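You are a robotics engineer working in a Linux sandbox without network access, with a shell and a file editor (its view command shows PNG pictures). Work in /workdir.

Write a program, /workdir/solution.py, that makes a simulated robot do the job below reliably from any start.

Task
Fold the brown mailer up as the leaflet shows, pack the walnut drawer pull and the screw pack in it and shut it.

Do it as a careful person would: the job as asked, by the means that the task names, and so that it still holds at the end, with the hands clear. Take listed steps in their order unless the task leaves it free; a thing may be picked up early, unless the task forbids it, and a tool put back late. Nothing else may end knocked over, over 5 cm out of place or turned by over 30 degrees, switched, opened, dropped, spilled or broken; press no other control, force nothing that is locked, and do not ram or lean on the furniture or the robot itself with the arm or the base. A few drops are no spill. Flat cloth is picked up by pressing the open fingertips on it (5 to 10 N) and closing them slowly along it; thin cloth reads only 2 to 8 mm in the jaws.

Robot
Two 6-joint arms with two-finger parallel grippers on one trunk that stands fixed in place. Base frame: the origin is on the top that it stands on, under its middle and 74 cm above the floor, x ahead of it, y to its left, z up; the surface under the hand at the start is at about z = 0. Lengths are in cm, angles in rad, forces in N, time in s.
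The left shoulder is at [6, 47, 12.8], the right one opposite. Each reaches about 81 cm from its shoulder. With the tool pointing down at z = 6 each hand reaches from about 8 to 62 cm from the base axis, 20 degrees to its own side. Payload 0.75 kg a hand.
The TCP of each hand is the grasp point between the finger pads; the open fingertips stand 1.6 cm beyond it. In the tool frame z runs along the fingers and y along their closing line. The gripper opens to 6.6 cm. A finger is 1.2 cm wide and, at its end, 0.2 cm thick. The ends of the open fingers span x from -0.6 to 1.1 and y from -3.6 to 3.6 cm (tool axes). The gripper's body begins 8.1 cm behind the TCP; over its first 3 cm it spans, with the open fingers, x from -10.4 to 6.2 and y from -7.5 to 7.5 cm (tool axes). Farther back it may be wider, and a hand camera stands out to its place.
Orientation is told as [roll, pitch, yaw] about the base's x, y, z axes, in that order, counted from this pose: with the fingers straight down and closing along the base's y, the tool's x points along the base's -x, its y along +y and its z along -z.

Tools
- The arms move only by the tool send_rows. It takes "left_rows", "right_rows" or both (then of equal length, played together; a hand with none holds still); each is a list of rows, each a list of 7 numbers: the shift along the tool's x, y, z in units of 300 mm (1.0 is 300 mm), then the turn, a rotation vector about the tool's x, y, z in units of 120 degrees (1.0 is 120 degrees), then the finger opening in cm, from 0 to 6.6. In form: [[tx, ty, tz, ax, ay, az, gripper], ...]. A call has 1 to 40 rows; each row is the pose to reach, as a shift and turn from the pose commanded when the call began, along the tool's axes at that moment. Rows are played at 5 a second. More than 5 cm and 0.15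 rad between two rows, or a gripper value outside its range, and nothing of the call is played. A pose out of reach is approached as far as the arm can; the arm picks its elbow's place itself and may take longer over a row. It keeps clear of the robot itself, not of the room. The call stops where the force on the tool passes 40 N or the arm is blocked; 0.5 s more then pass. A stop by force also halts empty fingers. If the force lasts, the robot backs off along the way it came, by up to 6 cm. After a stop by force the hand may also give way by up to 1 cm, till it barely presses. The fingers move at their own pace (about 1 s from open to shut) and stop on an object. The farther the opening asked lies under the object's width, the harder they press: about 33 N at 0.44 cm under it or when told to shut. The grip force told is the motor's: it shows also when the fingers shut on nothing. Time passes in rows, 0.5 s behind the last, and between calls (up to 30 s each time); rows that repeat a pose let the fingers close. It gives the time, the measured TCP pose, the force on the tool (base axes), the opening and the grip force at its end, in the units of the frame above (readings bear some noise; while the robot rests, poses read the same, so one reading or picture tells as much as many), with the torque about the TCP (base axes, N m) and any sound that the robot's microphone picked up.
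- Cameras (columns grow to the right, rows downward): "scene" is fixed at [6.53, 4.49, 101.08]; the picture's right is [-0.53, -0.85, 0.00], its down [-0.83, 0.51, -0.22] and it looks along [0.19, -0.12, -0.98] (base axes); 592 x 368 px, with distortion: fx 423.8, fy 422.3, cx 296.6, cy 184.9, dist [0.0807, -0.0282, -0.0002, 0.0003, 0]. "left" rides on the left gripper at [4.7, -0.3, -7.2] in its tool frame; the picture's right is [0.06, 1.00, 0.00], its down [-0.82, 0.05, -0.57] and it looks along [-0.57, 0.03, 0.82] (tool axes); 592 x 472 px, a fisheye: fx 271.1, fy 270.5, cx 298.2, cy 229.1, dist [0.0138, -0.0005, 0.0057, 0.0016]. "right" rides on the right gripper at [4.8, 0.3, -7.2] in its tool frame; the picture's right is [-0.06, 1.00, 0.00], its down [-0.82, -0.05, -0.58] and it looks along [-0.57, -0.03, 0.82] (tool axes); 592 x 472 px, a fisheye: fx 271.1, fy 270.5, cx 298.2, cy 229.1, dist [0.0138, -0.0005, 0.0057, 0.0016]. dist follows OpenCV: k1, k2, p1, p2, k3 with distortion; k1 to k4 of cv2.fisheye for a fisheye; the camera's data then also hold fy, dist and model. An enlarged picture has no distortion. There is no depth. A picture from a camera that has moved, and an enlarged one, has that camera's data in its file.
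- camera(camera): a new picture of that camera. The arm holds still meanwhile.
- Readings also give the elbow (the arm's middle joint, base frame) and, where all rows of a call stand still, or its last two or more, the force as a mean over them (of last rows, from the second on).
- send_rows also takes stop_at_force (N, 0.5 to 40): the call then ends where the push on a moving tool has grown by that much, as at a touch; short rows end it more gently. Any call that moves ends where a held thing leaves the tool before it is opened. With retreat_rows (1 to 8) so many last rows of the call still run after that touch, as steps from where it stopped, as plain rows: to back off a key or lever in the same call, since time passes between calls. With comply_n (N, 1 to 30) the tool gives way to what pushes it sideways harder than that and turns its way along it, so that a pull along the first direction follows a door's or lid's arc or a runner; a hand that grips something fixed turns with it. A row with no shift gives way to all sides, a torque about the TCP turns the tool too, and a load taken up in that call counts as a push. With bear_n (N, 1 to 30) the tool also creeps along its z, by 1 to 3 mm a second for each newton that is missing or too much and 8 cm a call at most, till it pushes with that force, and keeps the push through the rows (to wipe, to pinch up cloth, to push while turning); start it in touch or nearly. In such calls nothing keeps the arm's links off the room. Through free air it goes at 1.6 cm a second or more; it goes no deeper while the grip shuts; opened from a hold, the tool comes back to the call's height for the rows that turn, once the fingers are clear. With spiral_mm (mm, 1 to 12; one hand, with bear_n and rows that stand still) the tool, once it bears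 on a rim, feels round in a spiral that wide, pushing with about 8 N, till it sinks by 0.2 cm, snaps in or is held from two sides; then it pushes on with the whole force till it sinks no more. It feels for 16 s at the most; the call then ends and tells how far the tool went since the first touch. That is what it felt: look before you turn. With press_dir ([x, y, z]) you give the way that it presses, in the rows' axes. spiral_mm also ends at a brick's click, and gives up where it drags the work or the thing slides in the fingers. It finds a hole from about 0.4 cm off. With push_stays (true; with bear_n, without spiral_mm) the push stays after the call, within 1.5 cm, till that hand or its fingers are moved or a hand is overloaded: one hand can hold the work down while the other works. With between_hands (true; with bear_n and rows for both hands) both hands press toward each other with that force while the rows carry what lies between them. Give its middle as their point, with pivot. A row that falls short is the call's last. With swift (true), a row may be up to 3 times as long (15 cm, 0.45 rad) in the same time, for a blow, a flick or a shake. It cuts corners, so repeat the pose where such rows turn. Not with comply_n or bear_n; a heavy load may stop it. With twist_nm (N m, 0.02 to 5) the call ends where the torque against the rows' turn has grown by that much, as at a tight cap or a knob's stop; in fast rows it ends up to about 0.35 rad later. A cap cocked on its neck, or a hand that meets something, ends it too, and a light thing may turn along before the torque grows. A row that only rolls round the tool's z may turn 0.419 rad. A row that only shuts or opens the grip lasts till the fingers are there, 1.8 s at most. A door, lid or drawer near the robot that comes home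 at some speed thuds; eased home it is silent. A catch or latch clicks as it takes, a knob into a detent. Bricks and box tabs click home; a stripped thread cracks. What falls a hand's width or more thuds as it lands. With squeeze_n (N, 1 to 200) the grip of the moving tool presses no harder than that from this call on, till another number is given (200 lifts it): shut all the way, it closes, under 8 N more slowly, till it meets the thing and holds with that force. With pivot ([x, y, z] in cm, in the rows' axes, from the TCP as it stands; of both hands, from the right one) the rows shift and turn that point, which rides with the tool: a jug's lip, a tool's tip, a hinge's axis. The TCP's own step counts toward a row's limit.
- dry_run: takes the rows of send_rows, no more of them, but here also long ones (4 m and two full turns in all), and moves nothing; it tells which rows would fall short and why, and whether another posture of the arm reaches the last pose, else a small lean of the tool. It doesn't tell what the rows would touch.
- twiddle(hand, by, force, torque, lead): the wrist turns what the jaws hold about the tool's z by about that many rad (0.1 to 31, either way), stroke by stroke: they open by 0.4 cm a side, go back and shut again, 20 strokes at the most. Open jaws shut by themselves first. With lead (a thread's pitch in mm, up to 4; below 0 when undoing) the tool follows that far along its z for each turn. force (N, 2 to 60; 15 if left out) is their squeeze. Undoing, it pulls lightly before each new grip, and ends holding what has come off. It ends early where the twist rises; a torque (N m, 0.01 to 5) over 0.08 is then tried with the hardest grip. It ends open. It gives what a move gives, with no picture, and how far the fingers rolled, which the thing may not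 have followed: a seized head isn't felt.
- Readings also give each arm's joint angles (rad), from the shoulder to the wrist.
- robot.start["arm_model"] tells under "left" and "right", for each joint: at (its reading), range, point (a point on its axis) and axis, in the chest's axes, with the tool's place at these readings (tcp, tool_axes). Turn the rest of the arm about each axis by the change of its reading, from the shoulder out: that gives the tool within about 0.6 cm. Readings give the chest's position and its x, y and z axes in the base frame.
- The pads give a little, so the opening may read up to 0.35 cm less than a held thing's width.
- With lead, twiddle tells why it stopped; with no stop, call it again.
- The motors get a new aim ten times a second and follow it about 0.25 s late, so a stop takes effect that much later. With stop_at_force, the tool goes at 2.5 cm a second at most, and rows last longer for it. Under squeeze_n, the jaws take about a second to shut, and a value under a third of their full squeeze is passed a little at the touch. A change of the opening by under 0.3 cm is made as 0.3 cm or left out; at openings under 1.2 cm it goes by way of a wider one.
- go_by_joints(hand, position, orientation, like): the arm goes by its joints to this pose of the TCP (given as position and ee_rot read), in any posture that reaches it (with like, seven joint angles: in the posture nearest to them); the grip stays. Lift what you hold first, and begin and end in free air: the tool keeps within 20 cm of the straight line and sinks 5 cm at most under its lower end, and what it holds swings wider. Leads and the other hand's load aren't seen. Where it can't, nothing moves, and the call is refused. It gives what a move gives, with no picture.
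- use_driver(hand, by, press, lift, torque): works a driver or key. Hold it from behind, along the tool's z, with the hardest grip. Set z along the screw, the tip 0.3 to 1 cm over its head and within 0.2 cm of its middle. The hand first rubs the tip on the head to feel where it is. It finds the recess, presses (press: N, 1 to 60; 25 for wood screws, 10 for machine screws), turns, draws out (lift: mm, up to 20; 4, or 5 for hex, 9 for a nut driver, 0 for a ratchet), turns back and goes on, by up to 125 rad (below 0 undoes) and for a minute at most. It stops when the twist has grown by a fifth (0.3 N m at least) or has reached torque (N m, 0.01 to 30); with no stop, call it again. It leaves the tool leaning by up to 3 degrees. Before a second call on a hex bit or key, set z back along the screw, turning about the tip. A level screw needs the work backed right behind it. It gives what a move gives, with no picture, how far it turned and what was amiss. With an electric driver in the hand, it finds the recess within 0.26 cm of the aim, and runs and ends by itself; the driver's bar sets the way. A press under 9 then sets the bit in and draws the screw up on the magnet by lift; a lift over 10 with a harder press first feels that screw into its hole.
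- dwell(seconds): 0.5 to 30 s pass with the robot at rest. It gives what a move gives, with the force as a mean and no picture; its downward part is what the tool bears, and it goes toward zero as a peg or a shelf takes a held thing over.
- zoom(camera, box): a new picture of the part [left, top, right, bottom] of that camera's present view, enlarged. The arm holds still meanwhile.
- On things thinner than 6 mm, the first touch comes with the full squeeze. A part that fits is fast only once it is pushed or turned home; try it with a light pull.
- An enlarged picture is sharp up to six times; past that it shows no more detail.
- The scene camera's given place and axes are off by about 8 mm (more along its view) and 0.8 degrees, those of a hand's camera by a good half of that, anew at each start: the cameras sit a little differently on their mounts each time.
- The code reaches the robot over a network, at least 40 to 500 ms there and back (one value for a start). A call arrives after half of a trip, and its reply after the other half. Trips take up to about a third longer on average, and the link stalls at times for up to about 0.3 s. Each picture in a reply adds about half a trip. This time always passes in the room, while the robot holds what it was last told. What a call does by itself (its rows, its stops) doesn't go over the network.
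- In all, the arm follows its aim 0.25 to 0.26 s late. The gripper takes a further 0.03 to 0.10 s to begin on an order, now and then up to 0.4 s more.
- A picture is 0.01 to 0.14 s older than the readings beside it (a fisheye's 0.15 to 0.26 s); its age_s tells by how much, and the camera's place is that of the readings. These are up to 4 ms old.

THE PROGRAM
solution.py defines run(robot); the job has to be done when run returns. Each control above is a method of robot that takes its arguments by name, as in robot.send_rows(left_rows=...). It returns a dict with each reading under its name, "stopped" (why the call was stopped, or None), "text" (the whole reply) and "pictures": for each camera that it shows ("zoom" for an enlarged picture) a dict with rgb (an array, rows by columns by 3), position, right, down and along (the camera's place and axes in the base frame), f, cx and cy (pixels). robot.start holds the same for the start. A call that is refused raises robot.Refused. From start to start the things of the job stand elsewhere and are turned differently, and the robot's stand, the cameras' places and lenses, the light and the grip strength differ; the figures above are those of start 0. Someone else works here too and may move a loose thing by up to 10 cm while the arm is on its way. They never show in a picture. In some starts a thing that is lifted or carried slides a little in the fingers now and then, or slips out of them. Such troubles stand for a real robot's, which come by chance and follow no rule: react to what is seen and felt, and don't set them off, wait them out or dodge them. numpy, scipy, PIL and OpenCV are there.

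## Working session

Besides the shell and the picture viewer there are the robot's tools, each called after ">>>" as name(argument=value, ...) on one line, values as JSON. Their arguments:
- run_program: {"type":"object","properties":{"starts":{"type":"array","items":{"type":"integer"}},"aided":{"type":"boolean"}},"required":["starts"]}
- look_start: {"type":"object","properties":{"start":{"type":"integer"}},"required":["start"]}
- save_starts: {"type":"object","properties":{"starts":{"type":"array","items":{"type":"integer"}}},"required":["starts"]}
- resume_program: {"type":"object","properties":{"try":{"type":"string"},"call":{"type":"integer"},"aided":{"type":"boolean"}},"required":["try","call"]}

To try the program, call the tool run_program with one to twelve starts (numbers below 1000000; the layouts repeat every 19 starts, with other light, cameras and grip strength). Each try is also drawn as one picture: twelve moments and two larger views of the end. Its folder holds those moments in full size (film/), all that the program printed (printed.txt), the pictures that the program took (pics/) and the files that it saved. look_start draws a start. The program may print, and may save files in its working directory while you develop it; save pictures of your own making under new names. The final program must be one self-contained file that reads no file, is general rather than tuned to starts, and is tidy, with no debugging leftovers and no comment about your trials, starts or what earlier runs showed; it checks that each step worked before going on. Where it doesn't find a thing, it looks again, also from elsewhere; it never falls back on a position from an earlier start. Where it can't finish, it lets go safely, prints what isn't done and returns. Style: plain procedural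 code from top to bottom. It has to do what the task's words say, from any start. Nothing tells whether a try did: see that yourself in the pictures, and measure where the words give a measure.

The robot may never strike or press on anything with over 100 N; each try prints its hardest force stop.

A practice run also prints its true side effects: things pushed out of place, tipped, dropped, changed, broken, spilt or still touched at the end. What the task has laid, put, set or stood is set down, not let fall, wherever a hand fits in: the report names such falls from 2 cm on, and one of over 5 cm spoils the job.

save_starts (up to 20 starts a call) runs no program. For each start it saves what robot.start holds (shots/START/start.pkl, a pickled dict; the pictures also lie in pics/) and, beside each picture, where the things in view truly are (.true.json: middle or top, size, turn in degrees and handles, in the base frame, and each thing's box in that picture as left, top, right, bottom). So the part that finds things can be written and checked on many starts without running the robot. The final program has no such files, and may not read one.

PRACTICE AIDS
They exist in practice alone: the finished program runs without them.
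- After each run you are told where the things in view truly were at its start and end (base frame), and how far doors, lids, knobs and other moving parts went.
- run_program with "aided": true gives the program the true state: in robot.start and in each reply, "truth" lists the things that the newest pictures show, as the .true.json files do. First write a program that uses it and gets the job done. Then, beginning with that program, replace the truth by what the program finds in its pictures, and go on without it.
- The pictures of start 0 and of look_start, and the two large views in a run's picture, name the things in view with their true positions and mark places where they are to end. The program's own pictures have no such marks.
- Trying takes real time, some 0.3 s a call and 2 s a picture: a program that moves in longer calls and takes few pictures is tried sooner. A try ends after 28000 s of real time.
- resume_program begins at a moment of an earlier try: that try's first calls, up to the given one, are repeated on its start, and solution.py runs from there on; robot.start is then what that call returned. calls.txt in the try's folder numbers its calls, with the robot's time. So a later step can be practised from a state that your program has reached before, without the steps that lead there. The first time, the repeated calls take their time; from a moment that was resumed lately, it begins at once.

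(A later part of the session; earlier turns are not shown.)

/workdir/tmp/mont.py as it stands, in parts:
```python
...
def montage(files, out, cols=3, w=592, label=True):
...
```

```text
truly, parts that move: brown mailer back wall turns from 90 (shut) to 0 (open) degrees: -0 at the start, -0 to 147.6 on the way, 91.3 at the end; brown mailer front wall turns from 90 (shut) to 0 (open) degrees: 0 at the start, 0 to 146.9 on the way, 89.2 at the end; brown mailer right outer wall turns from 90 (shut) to 0 (open) degrees: -0 at the start, -0.2 to 90.6 on the way, 89.5 at the end; brown mailer right back ear turns from 90 (shut) to 0 (open) degrees: 0 at the start, -27.6 to 164.7 on the way, 89.4 at the end; brown mailer left outer wall turns from 90 (shut) to 0 (open) degrees: -0 at the start, -3.9 to 90.5 on the way, 89.5 at the end; brown mailer left back ear turns from 90 (shut) to 0 (open) degrees: 0 at the start, -27.6 to 165.5 on the way, 89.4 at the end; brown mailer lid turns from 90 (shut) to 0 (open) degrees: -0 at the start, -37.7 to 91.4 on the way, 91.4 at the end; brown mailer right front ear turns from 90 (shut) to 0 (open) degrees: -0 at the start, -28.4 to 170.8 on the way, 89.4 at the end
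The mailer is folded, packed and shut.

start 66: the program ran to its end; ended at 1017 s after 424 calls; force stops 0; side effects: none; picture: runs/059_start66/film.png
truly, at the start (base frame, cm): brown mailer middle [16.2, -2.4, 0.2], turned -113.0 degrees; walnut drawer pull middle [24.9, -28.2, 1.3], turned -40.0 degrees; brown mailer inside top [16.6, -2.6, 0.3], turned -113.0 degrees; screw pack middle [42.5, -19.7, 1.1], turned 66.0 degrees; brown mailer left back ear middle [27.7, 4.9, 0.2], turned to 0.0 degrees (shut 90.0, open 0.0); brown mailer left lid wing middle [34.5, 0.8, 0.2], turned to 0.0 degrees (shut 90.0, open 0.0); brown mailer back wall middle [23.4, -5.5, 0.2], turned to -0.0 degrees (shut 90.0, open 0.0); brown mailer lid middle [30.4, -8.5, 0.2], turned to -0.0 degrees (shut 90.0, open 0.0); brown mailer left outer wall middle [20.9, 8.6, 0.2], turned to -0.0 degrees (shut 90.0, open 0.0); brown mailer left wall top middle [22.1, 11.4, 0.2], turned to -0.0 degrees (shut 90.0, open 0.0); brown mailer left inner wall middle [23.2, 14.0, 0.2], turned to -0.0 degrees (shut 90.0, open 0.0); brown mailer tuck flap middle [37.1, -11.3, 0.2], turned to -0.0 degrees (shut 90.0, open 0.0); brown mailer left front ear middle [13.6, 10.9, 0.2], turned to -0.0 degrees (shut 90.0, open 0.0); brown mailer right lid wing middle [26.5, -17.8, 0.2], turned to 0.0 degrees (shut 90.0, open 0.0); brown mailer right back ear middle [18.9, -15.7, 0.2], turned to 0.0 degrees (shut 90.0, open 0.0); brown mailer front wall middle [9.1, 0.6, 0.2], turned to 0.0 degrees (shut 90.0, open 0.0)
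truly, at the end (base frame, cm): brown mailer middle [17.5, 0.9, 0.2], turned -92.0 degrees; walnut drawer pull middle [16.1, 1.0, 1.6], turned 87.0 degrees; brown mailer inside top [17.8, 0.9, 0.3], turned -92.0 degrees; brown mailer left wall top middle [17.8, 9.9, 5.4], turned to 92.1 degrees (shut 90.0, open 0.0); brown mailer right wall top middle [17.1, -8.1, 5.5], turned to 90.2 degrees (shut 90.0, open 0.0); brown mailer left outer wall middle [17.8, 10.2, 2.8], turned to 89.5 degrees (shut 90.0, open 0.0); brown mailer left lid wing middle [17.8, 8.7, 3.4], turned to 103.1 degrees (shut 90.0, open 0.0); brown mailer left back ear middle [20.7, 9.8, 2.6], turned to 89.4 degrees (shut 90.0, open 0.0); brown mailer left inner wall middle [17.8, 9.5, 2.9], turned to 87.1 degrees (shut 90.0, open 0.0); brown mailer right outer wall middle [17.1, -8.5, 2.8], turned to 89.5 degrees (shut 90.0, open 0.0); brown mailer right back ear middle [20.0, -8.2, 2.6], turned to 89.4 degrees (shut 90.0, open 0.0); brown mailer left front ear middle [14.8, 10.0, 2.7], turned to 89.4 degrees (shut 90.0, open 0.0); brown mailer right lid wing middle [17.2, -6.9, 3.4], turned to 103.0 degrees (shut 90.0, open 0.0); brown mailer right inner wall middle [17.1, -7.7, 2.9], turned to 89.0 degrees (shut 90.0, open 0.0); brown mailer right front ear middle [14.2, -8.0, 2.7], turned to 89.4 degrees (shut 90.0, open 0.0); brown mailer lid middle [17.5, 0.9, 5.2], turned to 91.3 degrees (shut 90.0, open 0.0)
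truly, parts that move: brown mailer left back ear turns from 90 (shut) to 0 (open) degrees: 0 at the start, -21.1 to 163.5 on the way, 89.4 at the end; brown mailer left lid wing turns from 90 (shut) to 0 (open) degrees: 0 at the start, -0.3 to 172 on the way, 103.1 at the end; brown mailer back wall turns from 90 (shut) to 0 (open) degrees: -0 at the start, -0 to 145.4 on the way, 91.3 at the end; brown mailer lid turns from 90 (shut) to 0 (open) degrees: -0 at the start, -38.1 to 91.3 on the way, 91.3 at the end; brown mailer left outer wall turns from 90 (shut) to 0 (open) degrees: -0 at the start, -5 to 90.5 on the way, 89.5 at the end; brown mailer left wall top turns from 90 (shut) to 0 (open) degrees: -0 at the start, -0.8 to 99.5 on the way, 92.1 at the end; brown mailer left inner wall turns from 90 (shut) to 0 (open) degrees: -0 at the start, -0 to 132.9 on the way, 87.1 at the end; brown mailer tuck flap turns from 90 (shut) to 0 (open) degrees: -0 at the start, -0 to 117 on the way, 88.2 at the end
The mailer is folded, packed and shut.

start 67: the program ran to its end; ended at 979 s after 415 calls; force stops 0; side effects: none; picture: runs/059_start67/film.png
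truly, at the start (base frame, cm): brown mailer middle [16.7, 6.9, 0.2], turned -123.0 degrees; walnut drawer pull middle [23.3, -21.8, 1.3], turned -78.0 degrees; brown mailer inside top [17.0, 6.7, 0.3], turned -123.0 degrees; screw pack middle [39.7, -21.3, 1.1], turned 174.0 degrees; brown mailer left lid wing middle [35.2, 7.0, 0.2], turned to 0.0 degrees (shut 90.0, open 0.0); brown mailer lid middle [29.7, -1.4, 0.2], turned to -0.0 degrees (shut 90.0, open 0.0); brown mailer tuck flap middle [35.8, -5.4, 0.2], turned to -0.0 degrees (shut 90.0, open 0.0); brown mailer left back ear middle [29.2, 12.2, 0.2], turned to 0.0 degrees (shut 90.0, open 0.0); brown mailer back wall middle [23.3, 2.7, 0.2], turned to -0.0 degrees (shut 90.0, open 0.0); brown mailer left outer wall middle [23.2, 17.0, 0.2], turned to -0.0 degrees (shut 90.0, open 0.0); brown mailer right lid wing middle [24.3, -10.0, 0.2], turned to 0.0 degrees (shut 90.0, open 0.0); brown mailer left wall top middle [24.8, 19.5, 0.2], turned to -0.0 degrees (shut 90.0, open 0.0); mailer leaflet middle [60.8, 3.7, 13.3], turned -99.0 degrees; brown mailer left inner wall middle [26.4, 22.0, 0.2], turned to -0.0 degrees (shut 90.0, open 0.0); brown mailer right back ear middle [17.1, -6.7, 0.2], turned to 0.0 degrees (shut 90.0, open 0.0); brown mailer left front ear middle [16.3, 20.5, 0.2], turned to -0.0 degrees (shut 90.0, open 0.0)
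truly, at the end (base frame, cm): brown mailer middle [16.8, 1.5, 0.2], turned -97.0 degrees; walnut drawer pull middle [15.1, 1.5, 1.6], turned -97.0 degrees; brown mailer inside top [17.2, 1.4, 0.3], turned -97.0 degrees; screw pack middle [18.9, -1.4, 1.4], turned -98.0 degrees; brown mailer left wall top middle [17.9, 10.4, 5.5], turned to 90.1 degrees (shut 90.0, open 0.0); brown mailer right wall top middle [15.6, -7.5, 5.5], turned to 79.6 degrees (shut 90.0, open 0.0); brown mailer left outer wall middle [17.9, 10.8, 2.8], turned to 89.5 degrees (shut 90.0, open 0.0); brown mailer left lid wing middle [17.8, 9.2, 3.4], turned to 103.0 degrees (shut 90.0, open 0.0); brown mailer left inner wall middle [17.8, 10.0, 2.9], turned to 89.1 degrees (shut 90.0, open 0.0); brown mailer left back ear middle [20.7, 10.1, 2.6], turned to 89.4 degrees (shut 90.0, open 0.0); brown mailer left front ear middle [14.9, 10.8, 2.7], turned to 89.4 degrees (shut 90.0, open 0.0); brown mailer right back ear middle [18.5, -7.8, 2.6], turned to 89.5 degrees (shut 90.0, open 0.0); brown mailer right outer wall middle [15.6, -7.8, 2.8], turned to 89.6 degrees (shut 90.0, open 0.0); brown mailer right inner wall middle [15.7, -7.1, 3.0], turned to 99.5 degrees (shut 90.0, open 0.0); brown mailer right lid wing middle [15.9, -6.2, 3.4], turned to 103.0 degrees (shut 90.0, open 0.0); brown mailer lid middle [16.8, 1.5, 5.2], turned to 91.4 degrees (shut 90.0, open 0.0)
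truly, parts that move: brown mailer left lid wing turns from 90 (shut) to 0 (open) degrees: 0 at the start, 0 to 172 on the way, 103 at the end; brown mailer lid turns from 90 (shut) to 0 (open) degrees: -0 at the start, -38.7 to 91.4 on the way, 91.4 at the end; brown mailer tuck flap turns from 90 (shut) to 0 (open) degrees: -0 at the start, -0.6 to 117 on the way, 88.1 at the end; brown mailer left back ear turns from 90 (shut) to 0 (open) degrees: 0 at the start, -20.4 to 165.5 on the way, 89.4 at the end; brown mailer back wall turns from 90 (shut) to 0 (open) degrees: -0 at the start, -0 to 145.1 on the way, 91.2 at the end; brown mailer left outer wall turns from 90 (shut) to 0 (open) degrees: -0 at the start, -4.3 to 90.6 on the way, 89.5 at the end; brown mailer right lid wing turns from 90 (shut) to 0 (open) degrees: 0 at the start, -4.5 to 172 on the way, 103 at the end; brown mailer left wall top turns from 90 (shut) to 0 (open) degrees: -0 at the start, -0.9 to 99.4 on the way, 90.1 at the end
The mailer is folded, packed and shut.

start 68: the program ran to its end; ended at 1026 s after 431 calls; force stops 0; side effects: none; picture: runs/059_start68/film.png
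truly, at the start (base frame, cm): brown mailer middle [31.1, -0.8, 0.2], turned -116.0 degrees; walnut drawer pull middle [11.6, -23.5, 1.3], turned -98.0 degrees; brown mailer inside top [31.4, -1.0, 0.3], turned -116.0 degrees; screw pack middle [42.6, -31.2, 1.1], turned 95.0 degrees; brown mailer left outer wall middle [36.4, 10.0, 0.2], turned to -0.0 degrees (shut 90.0, open 0.0); brown mailer left back ear middle [42.9, 5.9, 0.2], turned to 0.0 degrees (shut 90.0, open 0.0); brown mailer back wall middle [38.1, -4.3, 0.2], turned to -0.0 degrees (shut 90.0, open 0.0); brown mailer left wall top middle [37.7, 12.6, 0.2], turned to -0.0 degrees (shut 90.0, open 0.0); brown mailer left front ear middle [29.1, 12.6, 0.2], turned to -0.0 degrees (shut 90.0, open 0.0); brown mailer front wall middle [24.1, 2.6, 0.2], turned to 0.0 degrees (shut 90.0, open 0.0); brown mailer left inner wall middle [39.0, 15.2, 0.2], turned to -0.0 degrees (shut 90.0, open 0.0); brown mailer left lid wing middle [49.5, 1.4, 0.2], turned to 0.0 degrees (shut 90.0, open 0.0); brown mailer lid middle [44.9, -7.6, 0.2], turned to -0.0 degrees (shut 90.0, open 0.0); brown mailer right outer wall middle [25.8, -11.6, 0.2], turned to -0.0 degrees (shut 90.0, open 0.0); brown mailer right back ear middle [33.0, -14.3, 0.2], turned to 0.0 degrees (shut 90.0, open 0.0); brown mailer right front ear middle [19.3, -7.5, 0.2], turned to -0.0 degrees (shut 90.0, open 0.0)
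truly, at the end (base frame, cm): brown mailer middle [17.5, 1.5, 0.2], turned -94.0 degrees; walnut drawer pull middle [16.0, 1.6, 1.6], turned -94.0 degrees; brown mailer inside top [17.9, 1.5, 0.3], turned -94.0 degrees; brown mailer left wall top middle [18.1, 10.5, 5.4], turned to 93.8 degrees (shut 90.0, open 0.0); brown mailer right wall top middle [16.9, -7.5, 5.5], turned to 88.2 degrees (shut 90.0, open 0.0); brown mailer left outer wall middle [18.1, 10.8, 2.8], turned to 89.5 degrees (shut 90.0, open 0.0); brown mailer left lid wing middle [18.0, 9.2, 3.4], turned to 103.1 degrees (shut 90.0, open 0.0); brown mailer left inner wall middle [18.0, 10.1, 2.8], turned to 85.4 degrees (shut 90.0, open 0.0); brown mailer left back ear middle [20.9, 10.3, 2.6], turned to 89.4 degrees (shut 90.0, open 0.0); brown mailer left front ear middle [15.1, 10.7, 2.7], turned to 89.4 degrees (shut 90.0, open 0.0); brown mailer right outer wall middle [16.9, -7.9, 2.8], turned to 89.5 degrees (shut 90.0, open 0.0); brown mailer right back ear middle [19.8, -7.7, 2.6], turned to 89.4 degrees (shut 90.0, open 0.0); brown mailer right lid wing middle [17.0, -6.3, 3.4], turned to 103.0 degrees (shut 90.0, open 0.0); brown mailer right inner wall middle [16.9, -7.1, 2.9], turned to 91.0 degrees (shut 90.0, open 0.0); brown mailer right front ear middle [14.0, -7.3, 2.7], turned to 89.4 degrees (shut 90.0, open 0.0); brown mailer lid middle [17.5, 1.5, 5.2], turned to 91.3 degrees (shut 90.0, open 0.0)
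truly, parts that move: brown mailer left outer wall turns from 90 (shut) to 0 (open) degrees: -0 at the start, -1.8 to 90.5 on the way, 89.5 at the end; brown mailer left back ear turns from 90 (shut) to 0 (open) degrees: 0 at the start, -24.2 to 164.7 on the way, 89.4 at the end; brown mailer back wall turns from 90 (shut) to 0 (open) degrees: -0 at the start, -0 to 146.5 on the way, 91.4 at the end; brown mailer left wall top turns from 90 (shut) to 0 (open) degrees: -0 at the start, -0.8 to 99.4 on the way, 93.8 at the end; brown mailer left front ear turns from 90 (shut) to 0 (open) degrees: -0 at the start, -47.6 to 163.7 on the way, 89.4 at the end; brown mailer front wall turns from 90 (shut) to 0 (open) degrees: 0 at the start, 0 to 151.7 on the way, 89.1 at the end; brown mailer left inner wall turns from 90 (shut) to 0 (open) degrees: -0 at the start, -0 to 133.6 on the way, 85.4 at the end; brown mailer left lid wing turns from 90 (shut) to 0 (open) degrees: 0 at the start, -1.2 to 172 on the way, 103.1 at the end
The mailer is folded, packed and shut.

start 69: the program ran to its end; ended at 1152 s after 421 calls; force stops 0; side effects: none; picture: runs/059_start69/film.png
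truly, at the start (base frame, cm): brown mailer middle [16.2, 4.5, 0.2], turned -67.0 degrees; walnut drawer pull middle [20.3, -30.1, 1.3], turned 114.0 degrees; brown mailer inside top [16.6, 4.6, 0.3], turned -67.0 degrees; screw pack middle [37.6, -24.2, 1.1], turned 110.0 degrees; brown mailer right lid wing middle [34.5, 1.3, 0.2], turned to 0.0 degrees (shut 90.0, open 0.0); brown mailer lid middle [30.4, 10.6, 0.2], turned to -0.0 degrees (shut 90.0, open 0.0); brown mailer tuck flap middle [37.1, 13.5, 0.2], turned to -0.0 degrees (shut 90.0, open 0.0); brown mailer right back ear middle [27.7, -2.8, 0.2], turned to 0.0 degrees (shut 90.0, open 0.0); brown mailer back wall middle [23.4, 7.6, 0.2], turned to -0.0 degrees (shut 90.0, open 0.0); brown mailer left lid wing middle [26.4, 19.9, 0.2], turned to 0.0 degrees (shut 90.0, open 0.0); brown mailer right outer wall middle [21.0, -6.6, 0.2], turned to -0.0 degrees (shut 90.0, open 0.0); brown mailer right wall top middle [22.2, -9.3, 0.2], turned to -0.0 degrees (shut 90.0, open 0.0); mailer leaflet middle [61.5, 0.4, 13.3], turned -88.0 degrees; brown mailer left back ear middle [18.8, 17.8, 0.2], turned to 0.0 degrees (shut 90.0, open 0.0); brown mailer right inner wall middle [23.3, -12.0, 0.2], turned to 0.0 degrees (shut 90.0, open 0.0); brown mailer right front ear middle [13.6, -8.9, 0.2], turned to -0.0 degrees (shut 90.0, open 0.0)
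truly, at the end (base frame, cm): brown mailer middle [16.6, 1.1, 0.2], turned -93.0 degrees; walnut drawer pull middle [14.9, 0.8, 1.6], turned 87.0 degrees; brown mailer inside top [17.0, 1.0, 0.3], turned -93.0 degrees; brown mailer left wall top middle [17.0, 10.1, 5.4], turned to 93.8 degrees (shut 90.0, open 0.0); brown mailer right wall top middle [16.1, -8.0, 5.5], turned to 86.7 degrees (shut 90.0, open 0.0); brown mailer left outer wall middle [17.0, 10.4, 2.8], turned to 89.5 degrees (shut 90.0, open 0.0); brown mailer left lid wing middle [17.0, 8.8, 3.4], turned to 103.1 degrees (shut 90.0, open 0.0); brown mailer left back ear middle [19.8, 9.9, 2.6], turned to 89.4 degrees (shut 90.0, open 0.0); brown mailer left inner wall middle [17.0, 9.7, 2.8], turned to 85.4 degrees (shut 90.0, open 0.0); brown mailer right back ear middle [19.0, -8.1, 2.6], turned to 89.4 degrees (shut 90.0, open 0.0); brown mailer right outer wall middle [16.1, -8.3, 2.8], turned to 89.5 degrees (shut 90.0, open 0.0); brown mailer right lid wing middle [16.2, -6.7, 3.4], turned to 103.0 degrees (shut 90.0, open 0.0); brown mailer right inner wall middle [16.1, -7.6, 2.9], turned to 92.5 degrees (shut 90.0, open 0.0); brown mailer left front ear middle [14.0, 10.2, 2.7], turned to 89.4 degrees (shut 90.0, open 0.0); brown mailer right front ear middle [13.2, -7.8, 2.7], turned to 89.4 degrees (shut 90.0, open 0.0); brown mailer lid middle [16.6, 1.1, 5.2], turned to 91.3 degrees (shut 90.0, open 0.0)
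truly, parts that move: brown mailer right lid wing turns from 90 (shut) to 0 (open) degrees: 0 at the start, -2.5 to 172 on the way, 103 at the end; brown mailer lid turns from 90 (shut) to 0 (open) degrees: -0 at the start, -39.3 to 91.3 on the way, 91.3 at the end; brown mailer tuck flap turns from 90 (shut) to 0 (open) degrees: -0 at the start, -0.7 to 117 on the way, 88.2 at the end; brown mailer right back ear turns from 90 (shut) to 0 (open) degrees: 0 at the start, -28.9 to 166.1 on the way, 89.4 at the end; brown mailer back wall turns from 90 (shut) to 0 (open) degrees: -0 at the start, -0 to 148.4 on the way, 91.3 at the end; brown mailer left lid wing turns from 90 (shut) to 0 (open) degrees: 0 at the start, 0 to 172 on the way, 103.1 at the end; brown mailer right outer wall turns from 90 (shut) to 0 (open) degrees: -0 at the start, -0.1 to 90.6 on the way, 89.5 at the end; brown mailer right wall top turns from 90 (shut) to 0 (open) degrees: -0 at the start, -0.6 to 99.4 on the way, 86.7 at the end
The mailer is folded, packed and shut.

start 70: the program ran to its end; ended at 1111 s after 452 calls; force stops 2, the hardest at 40 N; side effects: none; picture: runs/059_start70/film.png
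truly, at the start (base frame, cm): brown mailer middle [15.7, -2.2, 0.2], turned 79.0 degrees; walnut drawer pull middle [34.1, 9.7, 1.3], turned -40.0 degrees; brown mailer inside top [15.4, -2.1, 0.3], turned 79.0 degrees; screw pack middle [11.0, 22.1, 1.1], turned 71.0 degrees; brown mailer front wall middle [23.4, -3.7, 0.2], turned to 0.0 degrees (shut 90.0, open 0.0); brown mailer right front ear middle [25.4, 7.4, 0.2], turned to -0.0 degrees (shut 90.0, open 0.0); brown mailer left front ear middle [21.1, -14.7, 0.2], turned to -0.0 degrees (shut 90.0, open 0.0); brown mailer right outer wall middle [18.0, 9.6, 0.2], turned to -0.0 degrees (shut 90.0, open 0.0); brown mailer right wall top middle [18.6, 12.5, 0.2], turned to -0.0 degrees (shut 90.0, open 0.0); brown mailer left outer wall middle [13.5, -14.0, 0.2], turned to -0.0 degrees (shut 90.0, open 0.0); brown mailer right inner wall middle [19.1, 15.4, 0.2], turned to 0.0 degrees (shut 90.0, open 0.0); brown mailer back wall middle [8.1, -0.7, 0.2], turned to -0.0 degrees (shut 90.0, open 0.0); brown mailer left wall top middle [12.9, -16.9, 0.2], turned to -0.0 degrees (shut 90.0, open 0.0); brown mailer right back ear middle [10.4, 10.3, 0.2], turned to 0.0 degrees (shut 90.0, open 0.0); brown mailer left inner wall middle [12.3, -19.7, 0.2], turned to -0.0 degrees (shut 90.0, open 0.0); brown mailer left back ear middle [6.1, -11.8, 0.2], turned to 0.0 degrees (shut 90.0, open 0.0)
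truly, at the end (base frame, cm): brown mailer middle [18.6, 1.4, 0.2], turned -87.0 degrees; walnut drawer pull middle [17.4, 1.3, 1.6], turned -87.0 degrees; brown mailer left wall top middle [18.2, 10.4, 5.4], turned to 93.7 degrees (shut 90.0, open 0.0); brown mailer right wall top middle [19.1, -7.6, 5.5], turned to 89.3 degrees (shut 90.0, open 0.0); brown mailer left outer wall middle [18.2, 10.7, 2.8], turned to 89.5 degrees (shut 90.0, open 0.0); brown mailer left lid wing middle [18.3, 9.1, 3.4], turned to 103.0 degrees (shut 90.0, open 0.0); brown mailer left inner wall middle [18.2, 10.0, 2.8], turned to 85.5 degrees (shut 90.0, open 0.0); brown mailer right outer wall middle [19.1, -8.0, 2.8], turned to 89.5 degrees (shut 90.0, open 0.0); brown mailer left front ear middle [15.2, 10.2, 2.7], turned to 89.4 degrees (shut 90.0, open 0.0); brown mailer right lid wing middle [19.1, -6.4, 3.4], turned to 103.0 degrees (shut 90.0, open 0.0); brown mailer right front ear middle [16.1, -7.8, 2.7], turned to 89.4 degrees (shut 90.0, open 0.0); brown mailer lid middle [18.7, 1.4, 5.2], turned to 91.3 degrees (shut 90.0, open 0.0); brown mailer back wall middle [23.7, 1.6, 2.8], turned to 91.3 degrees (shut 90.0, open 0.0); brown mailer tuck flap middle [13.8, 1.1, 2.7], turned to 88.2 degrees (shut 90.0, open 0.0); brown mailer front wall middle [13.5, 1.1, 2.8], turned to 89.1 degrees (shut 90.0, open 0.0)
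truly, parts that move: brown mailer front wall turns from 90 (shut) to 0 (open) degrees: 0 at the start, 0 to 146.8 on the way, 89.1 at the end; brown mailer right front ear turns from 90 (shut) to 0 (open) degrees: -0 at the start, -27.9 to 166.7 on the way, 89.4 at the end; brown mailer left front ear turns from 90 (shut) to 0 (open) degrees: -0 at the start, -27.9 to 136.3 on the way, 89.4 at the end; brown mailer right outer wall turns from 90 (shut) to 0 (open) degrees: -0 at the start, -0 to 90.5 on the way, 89.5 at the end; brown mailer right wall top turns from 90 (shut) to 0 (open) degrees: -0 at the start, -0.6 to 99.5 on the way, 89.3 at the end; brown mailer left outer wall turns from 90 (shut) to 0 (open) degrees: -0 at the start, -3.8 to 90.5 on the way, 89.5 at the end; brown mailer right inner wall turns from 90 (shut) to 0 (open) degrees: 0 at the start, 0 to 132.8 on the way, 89.9 at the end; brown mailer back wall turns from 90 (shut) to 0 (open) degrees: -0 at the start, -0 to 148 on the way, 91.3 at the end
The mailer is folded, packed and shut.

start 71: the program ran to its end; ended at 1118 s after 426 calls; force stops 1, the hardest at 40 N; side effects: none; picture: runs/059_start71/film.png
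truly, at the start (base frame, cm): brown mailer middle [16.7, 4.1, 0.2], turned -116.0 degrees; walnut drawer pull middle [14.0, -21.0, 1.3], turned 13.0 degrees; brown mailer inside top [17.1, 3.9, 0.3], turned -116.0 degrees; screw pack middle [10.5, -32.1, 1.1], turned -152.0 degrees; brown mailer left inner wall middle [24.5, 20.2, 0.2], turned to -0.0 degrees (shut 90.0, open 0.0); brown mailer left wall top middle [23.2, 17.6, 0.2], turned to -0.0 degrees (shut 90.0, open 0.0)
truly, at the end (base frame, cm): brown mailer middle [16.9, 0.0, 0.2], turned -92.0 degrees; walnut drawer pull middle [15.4, -0.1, 1.6], turned 88.0 degrees; brown mailer inside top [17.3, 0.0, 0.3], turned -92.0 degrees; brown mailer left wall top middle [17.3, 9.0, 5.4], turned to 93.6 degrees (shut 90.0, open 0.0); brown mailer right wall top middle [16.6, -9.0, 5.4], turned to 91.3 degrees (shut 90.0, open 0.0); brown mailer right back ear middle [19.4, -9.1, 2.6], turned to 89.4 degrees (shut 90.0, open 0.0); brown mailer right outer wall middle [16.6, -9.3, 2.8], turned to 89.5 degrees (shut 90.0, open 0.0); brown mailer left outer wall middle [17.3, 9.4, 2.8], turned to 89.5 degrees (shut 90.0, open 0.0); brown mailer right lid wing middle [16.7, -7.7, 3.4], turned to 103.0 degrees (shut 90.0, open 0.0); brown mailer left lid wing middle [17.3, 7.8, 3.4], turned to 103.0 degrees (shut 90.0, open 0.0); brown mailer left back ear middle [20.2, 8.9, 2.6], turned to 89.4 degrees (shut 90.0, open 0.0); brown mailer right inner wall middle [16.6, -8.6, 2.9], turned to 87.9 degrees (shut 90.0, open 0.0); brown mailer left inner wall middle [17.3, 8.7, 2.8], turned to 85.6 degrees (shut 90.0, open 0.0); brown mailer left front ear middle [14.4, 9.1, 2.7], turned to 89.4 degrees (shut 90.0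, open 0.0); brown mailer right front ear middle [13.6, -8.9, 2.7], turned to 89.4 degrees (shut 90.0, open 0.0); brown mailer lid middle [17.0, 0.0, 5.2], turned to 91.3 degrees (shut 90.0, open 0.0)
truly, parts that move: brown mailer left inner wall turns from 90 (shut) to 0 (open) degrees: -0 at the start, -0 to 132.9 on the way, 85.6 at the end; brown mailer left wall top turns from 90 (shut) to 0 (open) degrees: -0 at the start, -0.7 to 99.8 on the way, 93.6 at the end; brown mailer left outer wall turns from 90 (shut) to 0 (open) degrees: -0 at the start, -5.3 to 90.5 on the way, 89.5 at the end; brown mailer left front ear turns from 90 (shut) to 0 (open) degrees: -0 at the start, -29.2 to 130.3 on the way, 89.4 at the end; brown mailer right lid wing turns from 90 (shut) to 0 (open) degrees: 0 at the start, -3.6 to 172 on the way, 103 at the end; brown mailer right back ear turns from 90 (shut) to 0 (open) degrees: 0 at the start, -28.3 to 166.7 on the way, 89.4 at the end; brown mailer left back ear turns from 90 (shut) to 0 (open) degrees: 0 at the start, -28.3 to 163.1 on the way, 89.4 at the end; brown mailer right inner wall turns from 90 (shut) to 0 (open) degrees: 0 at the start, -0.1 to 133.4 on the way, 87.9 at the end
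The mailer is folded, packed and shut.

start 72: the program ran to its end; ended at 1020 s after 413 calls; force stops 0; side effects: none; picture: runs/059_start72/film.png
truly, at the start (base frame, cm): brown mailer middle [17.6, 8.7, 0.2], turned -105.0 degrees; walnut drawer pull middle [5.9, -17.9, 1.3], turned 28.0 degrees; brown mailer inside top [18.0, 8.6, 0.3], turned -105.0 degrees; screw pack middle [23.3, -23.2, 1.1], turned -115.0 degrees; brown mailer lid middle [32.6, 4.7, 0.2], turned to -0.0 degrees (shut 90.0, open 0.0); brown mailer tuck flap middle [39.6, 2.8, 0.2], turned to -0.0 degrees (shut 90.0, open 0.0); brown mailer left lid wing middle [35.3, 14.4, 0.2], turned to 0.0 degrees (shut 90.0, open 0.0); brown mailer back wall middle [25.2, 6.7, 0.2], turned to -0.0 degrees (shut 90.0, open 0.0); brown mailer right lid wing middle [30.0, -5.1, 0.2], turned to 0.0 degrees (shut 90.0, open 0.0); brown mailer left back ear middle [28.0, 17.6, 0.2], turned to 0.0 degrees (shut 90.0, open 0.0); brown mailer right back ear middle [22.1, -4.1, 0.2], turned to 0.0 degrees (shut 90.0, open 0.0); mailer leaflet middle [58.0, 14.7, 13.3], turned -101.0 degrees; brown mailer left outer wall middle [20.8, 20.3, 0.2], turned to -0.0 degrees (shut 90.0, open 0.0); brown mailer right outer wall middle [14.5, -2.9, 0.2], turned to -0.0 degrees (shut 90.0, open 0.0); brown mailer left wall top middle [21.6, 23.2, 0.2], turned to -0.0 degrees (shut 90.0, open 0.0); brown mailer right wall top middle [13.7, -5.7, 0.2], turned to -0.0 degrees (shut 90.0, open 0.0)
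truly, at the end (base frame, cm): brown mailer middle [16.5, 1.2, 0.2], turned -94.0 degrees; walnut drawer pull middle [14.9, 1.0, 1.6], turned 86.0 degrees; brown mailer inside top [16.9, 1.2, 0.3], turned -94.0 degrees; brown mailer left wall top middle [17.2, 10.2, 5.4], turned to 94.0 degrees (shut 90.0, open 0.0); brown mailer right wall top middle [15.8, -7.8, 5.5], turned to 82.0 degrees (shut 90.0, open 0.0); brown mailer left outer wall middle [17.2, 10.6, 2.8], turned to 89.5 degrees (shut 90.0, open 0.0); brown mailer left lid wing middle [17.1, 9.0, 3.4], turned to 103.0 degrees (shut 90.0, open 0.0); brown mailer left back ear middle [20.0, 10.0, 2.6], turned to 89.4 degrees (shut 90.0, open 0.0); brown mailer left inner wall middle [17.1, 9.9, 2.8], turned to 85.2 degrees (shut 90.0, open 0.0); brown mailer left front ear middle [14.2, 10.5, 2.7], turned to 89.4 degrees (shut 90.0, open 0.0); brown mailer right back ear middle [18.6, -8.0, 2.6], turned to 89.5 degrees (shut 90.0, open 0.0); brown mailer right outer wall middle [15.8, -8.1, 2.8], turned to 89.5 degrees (shut 90.0, open 0.0); brown mailer right inner wall middle [15.8, -7.4, 3.0], turned to 97.2 degrees (shut 90.0, open 0.0); brown mailer right lid wing middle [15.9, -6.5, 3.4], turned to 103.0 degrees (shut 90.0, open 0.0); brown mailer right front ear middle [12.8, -7.5, 2.7], turned to 89.4 degrees (shut 90.0, open 0.0); brown mailer lid middle [16.5, 1.2, 5.2], turned to 91.4 degrees (shut 90.0, open 0.0)
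truly, parts that move: brown mailer lid turns from 90 (shut) to 0 (open) degrees: -0 at the start, -40.4 to 91.4 on the way, 91.4 at the end; brown mailer tuck flap turns from 90 (shut) to 0 (open) degrees: -0 at the start, -0 to 117 on the way, 88.1 at the end; brown mailer left lid wing turns from 90 (shut) to 0 (open) degrees: 0 at the start, -0.3 to 172 on the way, 103 at the end; brown mailer back wall turns from 90 (shut) to 0 (open) degrees: -0 at the start, -0 to 146.1 on the way, 91.3 at the end; brown mailer right lid wing turns from 90 (shut) to 0 (open) degrees: 0 at the start, -3.7 to 172 on the way, 103 at the end; brown mailer left back ear turns from 90 (shut) to 0 (open) degrees: 0 at the start, -23 to 166.9 on the way, 89.4 at the end; brown mailer right back ear turns from 90 (shut) to 0 (open) degrees: 0 at the start, -23 to 165.1 on the way, 89.5 at the end; brown mailer left outer wall turns from 90 (shut) to 0 (open) degrees: -0 at the start, -3 to 90.6 on the way, 89.5 at the end
The mailer is folded, packed and shut.

start 73: the program ran to its end; ended at 1005 s after 411 calls; force stops 0; side effects: none; picture: runs/059_start73/film.png
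truly, at the start (base frame, cm): brown mailer middle [17.1, 0.6, 0.2], turned -81.0 degrees; walnut drawer pull middle [29.5, -25.9, 1.3], turned 80.0 degrees; brown mailer inside top [17.5, 0.7, 0.3], turned -81.0 degrees; screw pack middle [37.2, -25.6, 1.1], turned 67.0 degrees; brown mailer back wall middle [24.8, 1.8, 0.2], turned to -0.0 degrees (shut 90.0, open 0.0); brown mailer lid middle [32.3, 2.9, 0.2], turned to -0.0 degrees (shut 90.0, open 0.0); brown mailer right lid wing middle [33.9, -7.0, 0.2], turned to 0.0 degrees (shut 90.0, open 0.0); brown mailer right back ear middle [26.3, -9.3, 0.2], turned to 0.0 degrees (shut 90.0, open 0.0); brown mailer tuck flap middle [39.5, 4.0, 0.2], turned to -0.0 degrees (shut 90.0, open 0.0); brown mailer left lid wing middle [30.9, 13.0, 0.2], turned to 0.0 degrees (shut 90.0, open 0.0); brown mailer left back ear middle [22.9, 12.9, 0.2], turned to 0.0 degrees (shut 90.0, open 0.0); brown mailer right outer wall middle [18.9, -11.2, 0.2], turned to -0.0 degrees (shut 90.0, open 0.0); brown mailer right wall top middle [19.3, -14.2, 0.2], turned to -0.0 degrees (shut 90.0, open 0.0); brown mailer left outer wall middle [15.3, 12.5, 0.2], turned to -0.0 degrees (shut 90.0, open 0.0); brown mailer front wall middle [9.4, -0.5, 0.2], turned to 0.0 degrees (shut 90.0, open 0.0); brown mailer right inner wall middle [19.7, -17.1, 0.2], turned to 0.0 degrees (shut 90.0, open 0.0)
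truly, at the end (base frame, cm): brown mailer middle [15.8, 0.7, 0.2], turned -90.0 degrees; walnut drawer pull middle [14.2, 0.7, 1.6], turned 90.0 degrees; brown mailer inside top [16.2, 0.7, 0.3], turned -90.0 degrees; brown mailer left wall top middle [15.8, 9.7, 5.5], turned to 90.2 degrees (shut 90.0, open 0.0); brown mailer right wall top middle [15.8, -8.4, 5.5], turned to 87.5 degrees (shut 90.0, open 0.0); brown mailer left back ear middle [18.6, 9.7, 2.6], turned to 89.4 degrees (shut 90.0, open 0.0); brown mailer left outer wall middle [15.8, 10.0, 2.8], turned to 89.5 degrees (shut 90.0, open 0.0); brown mailer left lid wing middle [15.8, 8.4, 3.4], turned to 103.0 degrees (shut 90.0, open 0.0); brown mailer left inner wall middle [15.8, 9.3, 2.9], turned to 89.1 degrees (shut 90.0, open 0.0); brown mailer right back ear middle [18.6, -8.3, 2.6], turned to 89.4 degrees (shut 90.0, open 0.0); brown mailer right outer wall middle [15.8, -8.7, 2.8], turned to 89.5 degrees (shut 90.0, open 0.0); brown mailer right lid wing middle [15.8, -7.1, 3.4], turned to 102.9 degrees (shut 90.0, open 0.0); brown mailer right inner wall middle [15.8, -8.0, 2.9], turned to 91.7 degrees (shut 90.0, open 0.0); brown mailer left front ear middle [12.8, 9.7, 2.7], turned to 89.4 degrees (shut 90.0, open 0.0); brown mailer right front ear middle [12.8, -8.3, 2.7], turned to 89.4 degrees (shut 90.0, open 0.0); brown mailer lid middle [15.8, 0.7, 5.2], turned to 91.3 degrees (shut 90.0, open 0.0)
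truly, parts that move: brown mailer back wall turns from 90 (shut) to 0 (open) degrees: -0 at the start, -0 to 145.8 on the way, 91.3 at the end; brown mailer lid turns from 90 (shut) to 0 (open) degrees: -0 at the start, -39.1 to 91.3 on the way, 91.3 at the end; brown mailer right lid wing turns from 90 (shut) to 0 (open) degrees: 0 at the start, -2.2 to 172 on the way, 102.9 at the end; brown mailer right back ear turns from 90 (shut) to 0 (open) degrees: 0 at the start, -22.2 to 164.5 on the way, 89.4 at the end; brown mailer tuck flap turns from 90 (shut) to 0 (open) degrees: -0 at the start, -1.9 to 117 on the way, 88.2 at the end; brown mailer left lid wing turns from 90 (shut) to 0 (open) degrees: 0 at the start, 0 to 172 on the way, 103 at the end; brown mailer left back ear turns from 90 (shut) to 0 (open) degrees: 0 at the start, -22.2 to 164.2 on the way, 89.4 at the end; brown mailer right outer wall turns from 90 (shut) to 0 (open) degrees: -0 at the start, -0.2 to 90.5 on the way, 89.5 at the end
The mailer is folded, packed and shut.

start 74: the program ran to its end; ended at 984 s after 432 calls; force stops 0; side effects: none; picture: runs/059_start74/film.png
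truly, at the start (base frame, cm): brown mailer middle [14.0, -0.8, 0.2], turned -98.0 degrees; walnut drawer pull middle [19.1, -34.6, 1.3], turned -156.0 degrees; brown mailer inside top [14.4, -0.9, 0.3], turned -98.0 degrees; screw pack middle [30.0, -23.7, 1.1], turned 63.0 degrees; brown mailer right lid wing middle [27.9, -13.1, 0.2], turned to 0.0 degrees (shut 90.0, open 0.0); brown mailer right back ear middle [20.0, -13.0, 0.2], turned to 0.0 degrees (shut 90.0, open 0.0); brown mailer right inner wall middle [11.4, -18.5, 0.2], turned to 0.0 degrees (shut 90.0, open 0.0); brown mailer right wall top middle [11.9, -15.6, 0.2], turned to -0.0 degrees (shut 90.0, open 0.0); brown mailer right outer wall middle [12.3, -12.7, 0.2], turned to -0.0 degrees (shut 90.0, open 0.0); brown mailer left inner wall middle [16.7, 16.9, 0.2], turned to -0.0 degrees (shut 90.0, open 0.0); brown mailer lid middle [29.3, -3.1, 0.2], turned to -0.0 degrees (shut 90.0, open 0.0); brown mailer tuck flap middle [36.5, -4.1, 0.2], turned to -0.0 degrees (shut 90.0, open 0.0); brown mailer back wall middle [21.8, -2.0, 0.2], turned to -0.0 degrees (shut 90.0, open 0.0)
truly, at the end (base frame, cm): brown mailer middle [16.3, 1.1, 0.2], turned -93.0 degrees; walnut drawer pull middle [14.7, 1.1, 1.6], turned -93.0 degrees; brown mailer inside top [16.7, 1.1, 0.3], turned -93.0 degrees; brown mailer left wall top middle [16.8, 10.1, 5.4], turned to 94.0 degrees (shut 90.0, open 0.0); brown mailer right wall top middle [15.8, -7.9, 5.5], turned to 89.4 degrees (shut 90.0, open 0.0); brown mailer left outer wall middle [16.8, 10.5, 2.8], turned to 89.5 degrees (shut 90.0, open 0.0); brown mailer left lid wing middle [16.8, 8.9, 3.4], turned to 103.0 degrees (shut 90.0, open 0.0);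 brown mailer left back ear middle [19.7, 10.0, 2.6], turned to 89.4 degrees (shut 90.0, open 0.0); brown mailer left inner wall middle [16.8, 9.8, 2.8], turned to 85.2 degrees (shut 90.0, open 0.0); brown mailer right back ear middle [18.7, -8.0, 2.6], turned to 89.4 degrees (shut 90.0, open 0.0); brown mailer right outer wall middle [15.8, -8.2, 2.8], turned to 89.5 degrees (shut 90.0, open 0.0); brown mailer right lid wing middle [15.9, -6.6, 3.4], turned to 103.0 degrees (shut 90.0, open 0.0); brown mailer left front ear middle [13.9, 10.3, 2.7], turned to 89.4 degrees (shut 90.0, open 0.0); brown mailer right inner wall middle [15.8, -7.5, 2.9], turned to 89.8 degrees (shut 90.0, open 0.0); brown mailer right front ear middle [12.9, -7.7, 2.7], turned to 89.4 degrees (shut 90.0, open 0.0); brown mailer lid middle [16.4, 1.1, 5.2], turned to 91.4 degrees (shut 90.0, open 0.0)
truly, parts that move: brown mailer right lid wing turns from 90 (shut) to 0 (open) degrees: 0 at the start, -3.3 to 172 on the way, 103 at the end; brown mailer right back ear turns from 90 (shut) to 0 (open) degrees: 0 at the start, -27.8 to 165.7 on the way, 89.4 at the end; brown mailer right inner wall turns from 90 (shut) to 0 (open) degrees: 0 at the start, 0 to 134.3 on the way, 89.8 at the end; brown mailer right wall top turns from 90 (shut) to 0 (open) degrees: -0 at the start, -0.6 to 99.2 on the way, 89.4 at the end; brown mailer right outer wall turns from 90 (shut) to 0 (open) degrees: -0 at the start, -0.1 to 90.5 on the way, 89.5 at the end; brown mailer left inner wall turns from 90 (shut) to 0 (open) degrees: -0 at the start, -0 to 133.7 on the way, 85.2 at the end; brown mailer lid turns from 90 (shut) to 0 (open) degrees: -0 at the start, -38.8 to 91.4 on the way, 91.4 at the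 end; brown mailer tuck flap turns from 90 (shut) to 0 (open) degrees: -0 at the start, -0 to 117 on the way, 88.1 at the end
The mailer is folded, packed and shut.
```

```bash
cd /workdir && cp -r src bak/src_059 && cp solution.py bak/solution_059.py && ls runs/059_start65 && ls runs/059_start65/pics | tail -8 && ls runs/059_start65/film && head -c 1500 runs/059_start65/calls.txt; grep -il "stop" runs/059_start*/calls.txt; ls tmp | head -100
```

```text
calls.txt
film
film.png
pics
printed.txt
solution.py
452_zoom.json
452_zoom.png
476_zoom.json
476_zoom.png
477_zoom.json
477_zoom.png
478_zoom.json
478_zoom.png
00_0s.png
01_33s.png
02_66s.png
03_114s.png
04_158s.png
05_228s.png
06_370s.png
07_520s.png
08_685s.png
09_806s.png
10_952s.png
11_1116s.png
1 3.9 s send_rows
2 5.0 s go_by_joints
3 6.0 s go_by_joints
4 7.2 s send_rows
5 7.5 s camera
6 8.0 s camera
7 8.4 s camera
8 10.6 s zoom
9 13.0 s send_rows
10 13.3 s camera
11 13.7 s camera
12 17.1 s send_rows
13 17.4 s camera
14 17.8 s camera
15 21.0 s send_rows
16 21.3 s camera
17 21.7 s camera
18 25.7 s send_rows
19 26.1 s camera
20 26.5 s camera
21 29.5 s send_rows
22 29.8 s camera
23 30.2 s camera
24 33.1 s camera
25 35.4 s send_rows
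26 38.0 s send_rows
27 38.4 s camera
28 38.9 s camera
29 43.0 s send_rows
30 43.3 s camera
31 44.7 s send_rows
32 45.0 s camera
33 47.8 s send_rows
34 48.1 s camera
35 52.3 s send_rows
36 53.7 s send_rows
37 57.1 s send_rows
38 60.9 s send_rows
39 66.1 s send_rows
40 66.4 s camera
41 68.8 s send_rows
42 69.1 s camera
43 73.7 s send_rows
44 75.0 s send_rows
45 80.5 s send_rows
46 84.6 s send_rows
47 88.0 s send_rows
48 88.3 s zoom
49 88.8 s zoom
50 89.2 s zoom
51 98.6 s send_rows
52 99.9 s send_rows
53 102.5 s send_rows
54 104.9 s send_rows
55 105.2 s zoom
56 105.6 s zoom
57 106.0 s zoom
58 113.5 s send_rows
59 116.0 s send_rows
60 118.4 s send_rows
61 118.6 s zoom
62 119.2 s zoom
63 119.6 s zoom
64 121.4 s send_rows
65 121.7 s camera
66 122.1 s camera
67 122.6 s camera
68 124.3 s zoom
69 126.4 s send_rows
70 126.7 s camera
71 127.1 s camera
72 130.6 s send_rows
73 130.8 s camera
74 131.3 s camera
75 134.5 s send_rows
76 134.8 s camera
77 135.3 s camera
78 139.1 s send_rows
79 139.4 s camera
80 139.8 s camera
81 142.8 s send_rows
82 143.1 s ca.png
an1.py
an2.py
an3.py
an4.py
an5.py
an6.py
an7.py
b.png
c.png
ed.py
f.py
g.py
g2.py
goods.pkl
lid.py
m.py
m2.py
mont.py
o.py
o1.txt
o2.txt
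pl.py
pry.py
q.py
rect.py
s.py
sp0.py
sp1.py
sp2.py
sp3.py
sp4.py
sp_0.pkl
sp_1.pkl
t.py
tr.py
u.py
```

View /workdir/runs/059_start70/film.png

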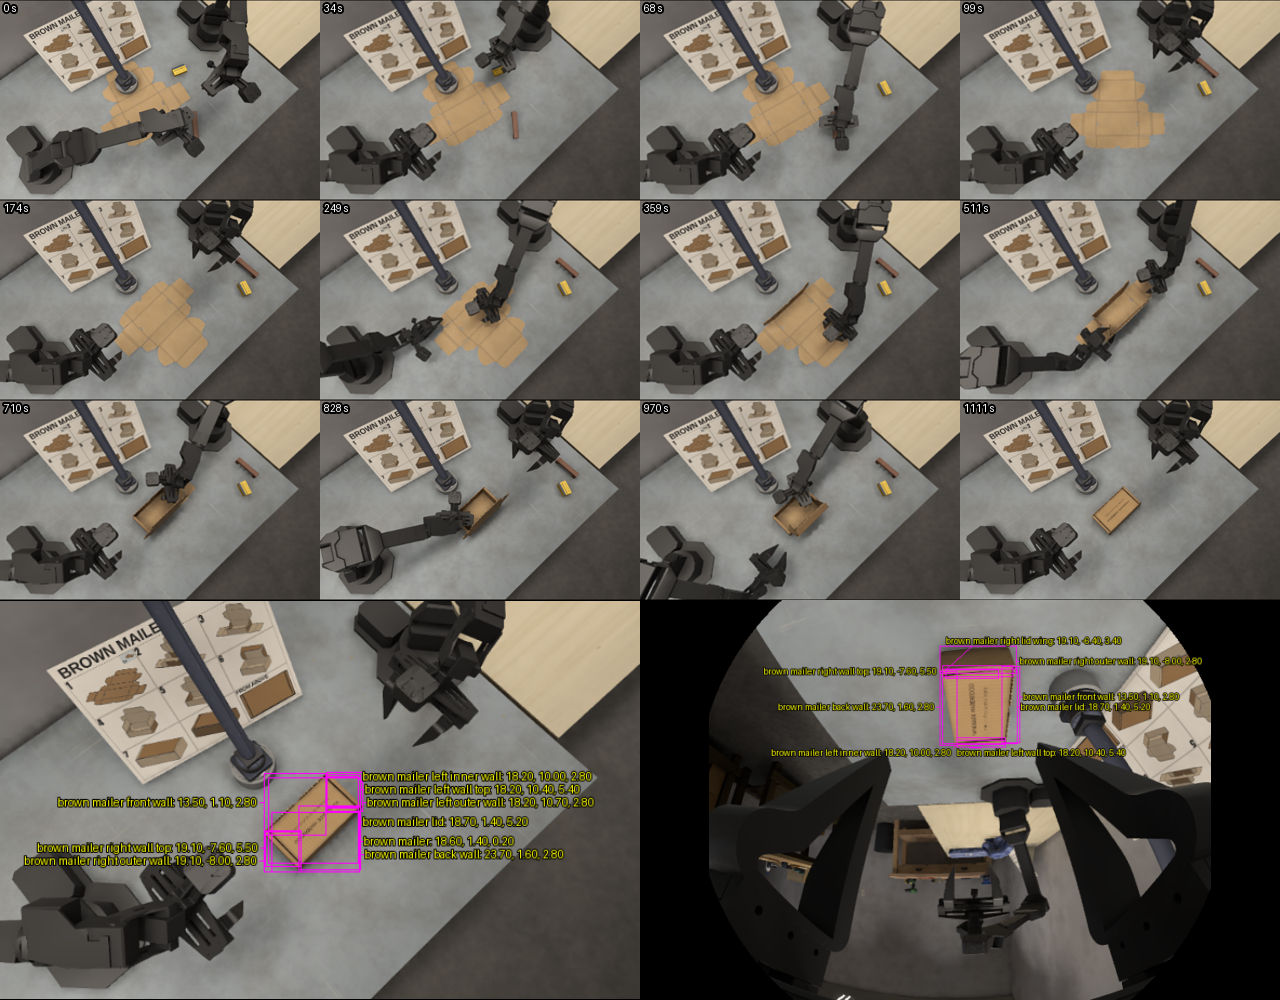

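```bash
cd /workdir && cat tmp/mont.py && tail -42 runs/059_start63/calls.txt | tr '\n' ';' && ls runs/059_start63/pics | grep png | tail -14 | tr '\n' ' '; cat runs/059_start63/pics/$(ls runs/059_start63/pics | grep json | tail -1)
```

```text
import sys, cv2, numpy as np, os
def montage(files, out, cols=3, w=592, label=True):
    ims=[]
    for f in files:
        im=cv2.imread(f) if isinstance(f,str) else f
        im=cv2.resize(im,(w,int(im.shape[0]*w/im.shape[1])),interpolation=cv2.INTER_CUBIC if w>im.shape[1] else cv2.INTER_AREA)
        if label and isinstance(f,str): cv2.putText(im,os.path.basename(f)[:-4],(4,16),0,0.5,(0,0,255),1,cv2.LINE_AA)
        ims.append(im)
    rows=[]
    for r in range(0,len(ims),cols):
        row=ims[r:r+cols]; h=max(i.shape[0] for i in row)
        row=[np.vstack([i,np.zeros((h-i.shape[0],w,3),np.uint8)]) for i in row]
        while len(row)<cols: row.append(row[0]*0)
        rows.append(np.hstack(row))
    cv2.imwrite(out,np.vstack(rows))
if __name__=='__main__':
    montage(sys.argv[4:],sys.argv[1],int(sys.argv[2]),int(sys.argv[3]))
377 976.3 s camera;378 979.1 s send_rows;379 979.3 s camera;380 983.8 s send_rows;381 985.1 s send_rows;382 988.7 s send_rows;383 989.0 s zoom;384 989.4 s zoom;385 994.6 s send_rows;386 998.2 s send_rows;387 1001.0 s send_rows;388 1001.3 s zoom;389 1001.7 s zoom;390 1002.2 s zoom;391 1003.5 s zoom;392 1004.0 s zoom;393 1004.4 s zoom;394 1004.9 s zoom;395 1012.4 s send_rows;396 1014.0 s go_by_joints;397 1019.8 s send_rows;398 1025.6 s send_rows;399 1027.3 s send_rows;400 1028.7 s send_rows;401 1030.1 s send_rows;402 1031.2 s send_rows;403 1032.6 s send_rows;404 1035.2 s send_rows;405 1036.5 s send_rows;406 1038.9 s send_rows;407 1040.5 s send_rows;408 1049.3 s send_rows;409 1058.2 s send_rows;410 1063.2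 s send_rows;411 1065.5 s send_rows;412 1067.2 s send_rows;413 1068.8 s go_by_joints;414 1073.2 s send_rows;415 1075.4 s send_rows;416 1075.6 s zoom;417 1076.0 s zoom;418 1076.5 s zoom;428_right.png 430_right.png 434_zoom.png 435_zoom.png 440_zoom.png 441_zoom.png 442_zoom.png 443_zoom.png 444_zoom.png 445_zoom.png 446_zoom.png 469_zoom.png 470_zoom.png 471_zoom.png {"position": [20.39, -27.11, 33.15], "right": [-0.9976, 0.0651, 0.0205], "down": [0.0431, 0.3681, 0.9288], "along": [0.0529, 0.9275, -0.3701], "f": 851.1, "cx": 185.1, "cy": 748.6, "age_s": 0.225}
```

```bash
cd /workdir && cat > ends <<'E'
#!/usr/bin/env python3
import sys,glob,cv2,numpy as np
sys.path.insert(0,'/workdir/tmp'); from mont import montage
ims=[]
for d in sorted(glob.glob(f'/workdir/runs/{int(sys.argv[1]):03d}_*')):
    p=sorted(glob.glob(d+'/pics/*.png'))
    for f in (p[-6],p[-3]):
        im=cv2.resize(cv2.imread(f),(220,200),interpolation=cv2.INTER_AREA); cv2.putText(im,d.split('start')[-1],(4,16),0,0.5,(0,0,255),1,cv2.LINE_AA); ims.append(im)
montage(ims,'/workdir/tmp/a.png',6,220)
E
chmod +x ends; ./ends 59
```

```text
(no output)
```

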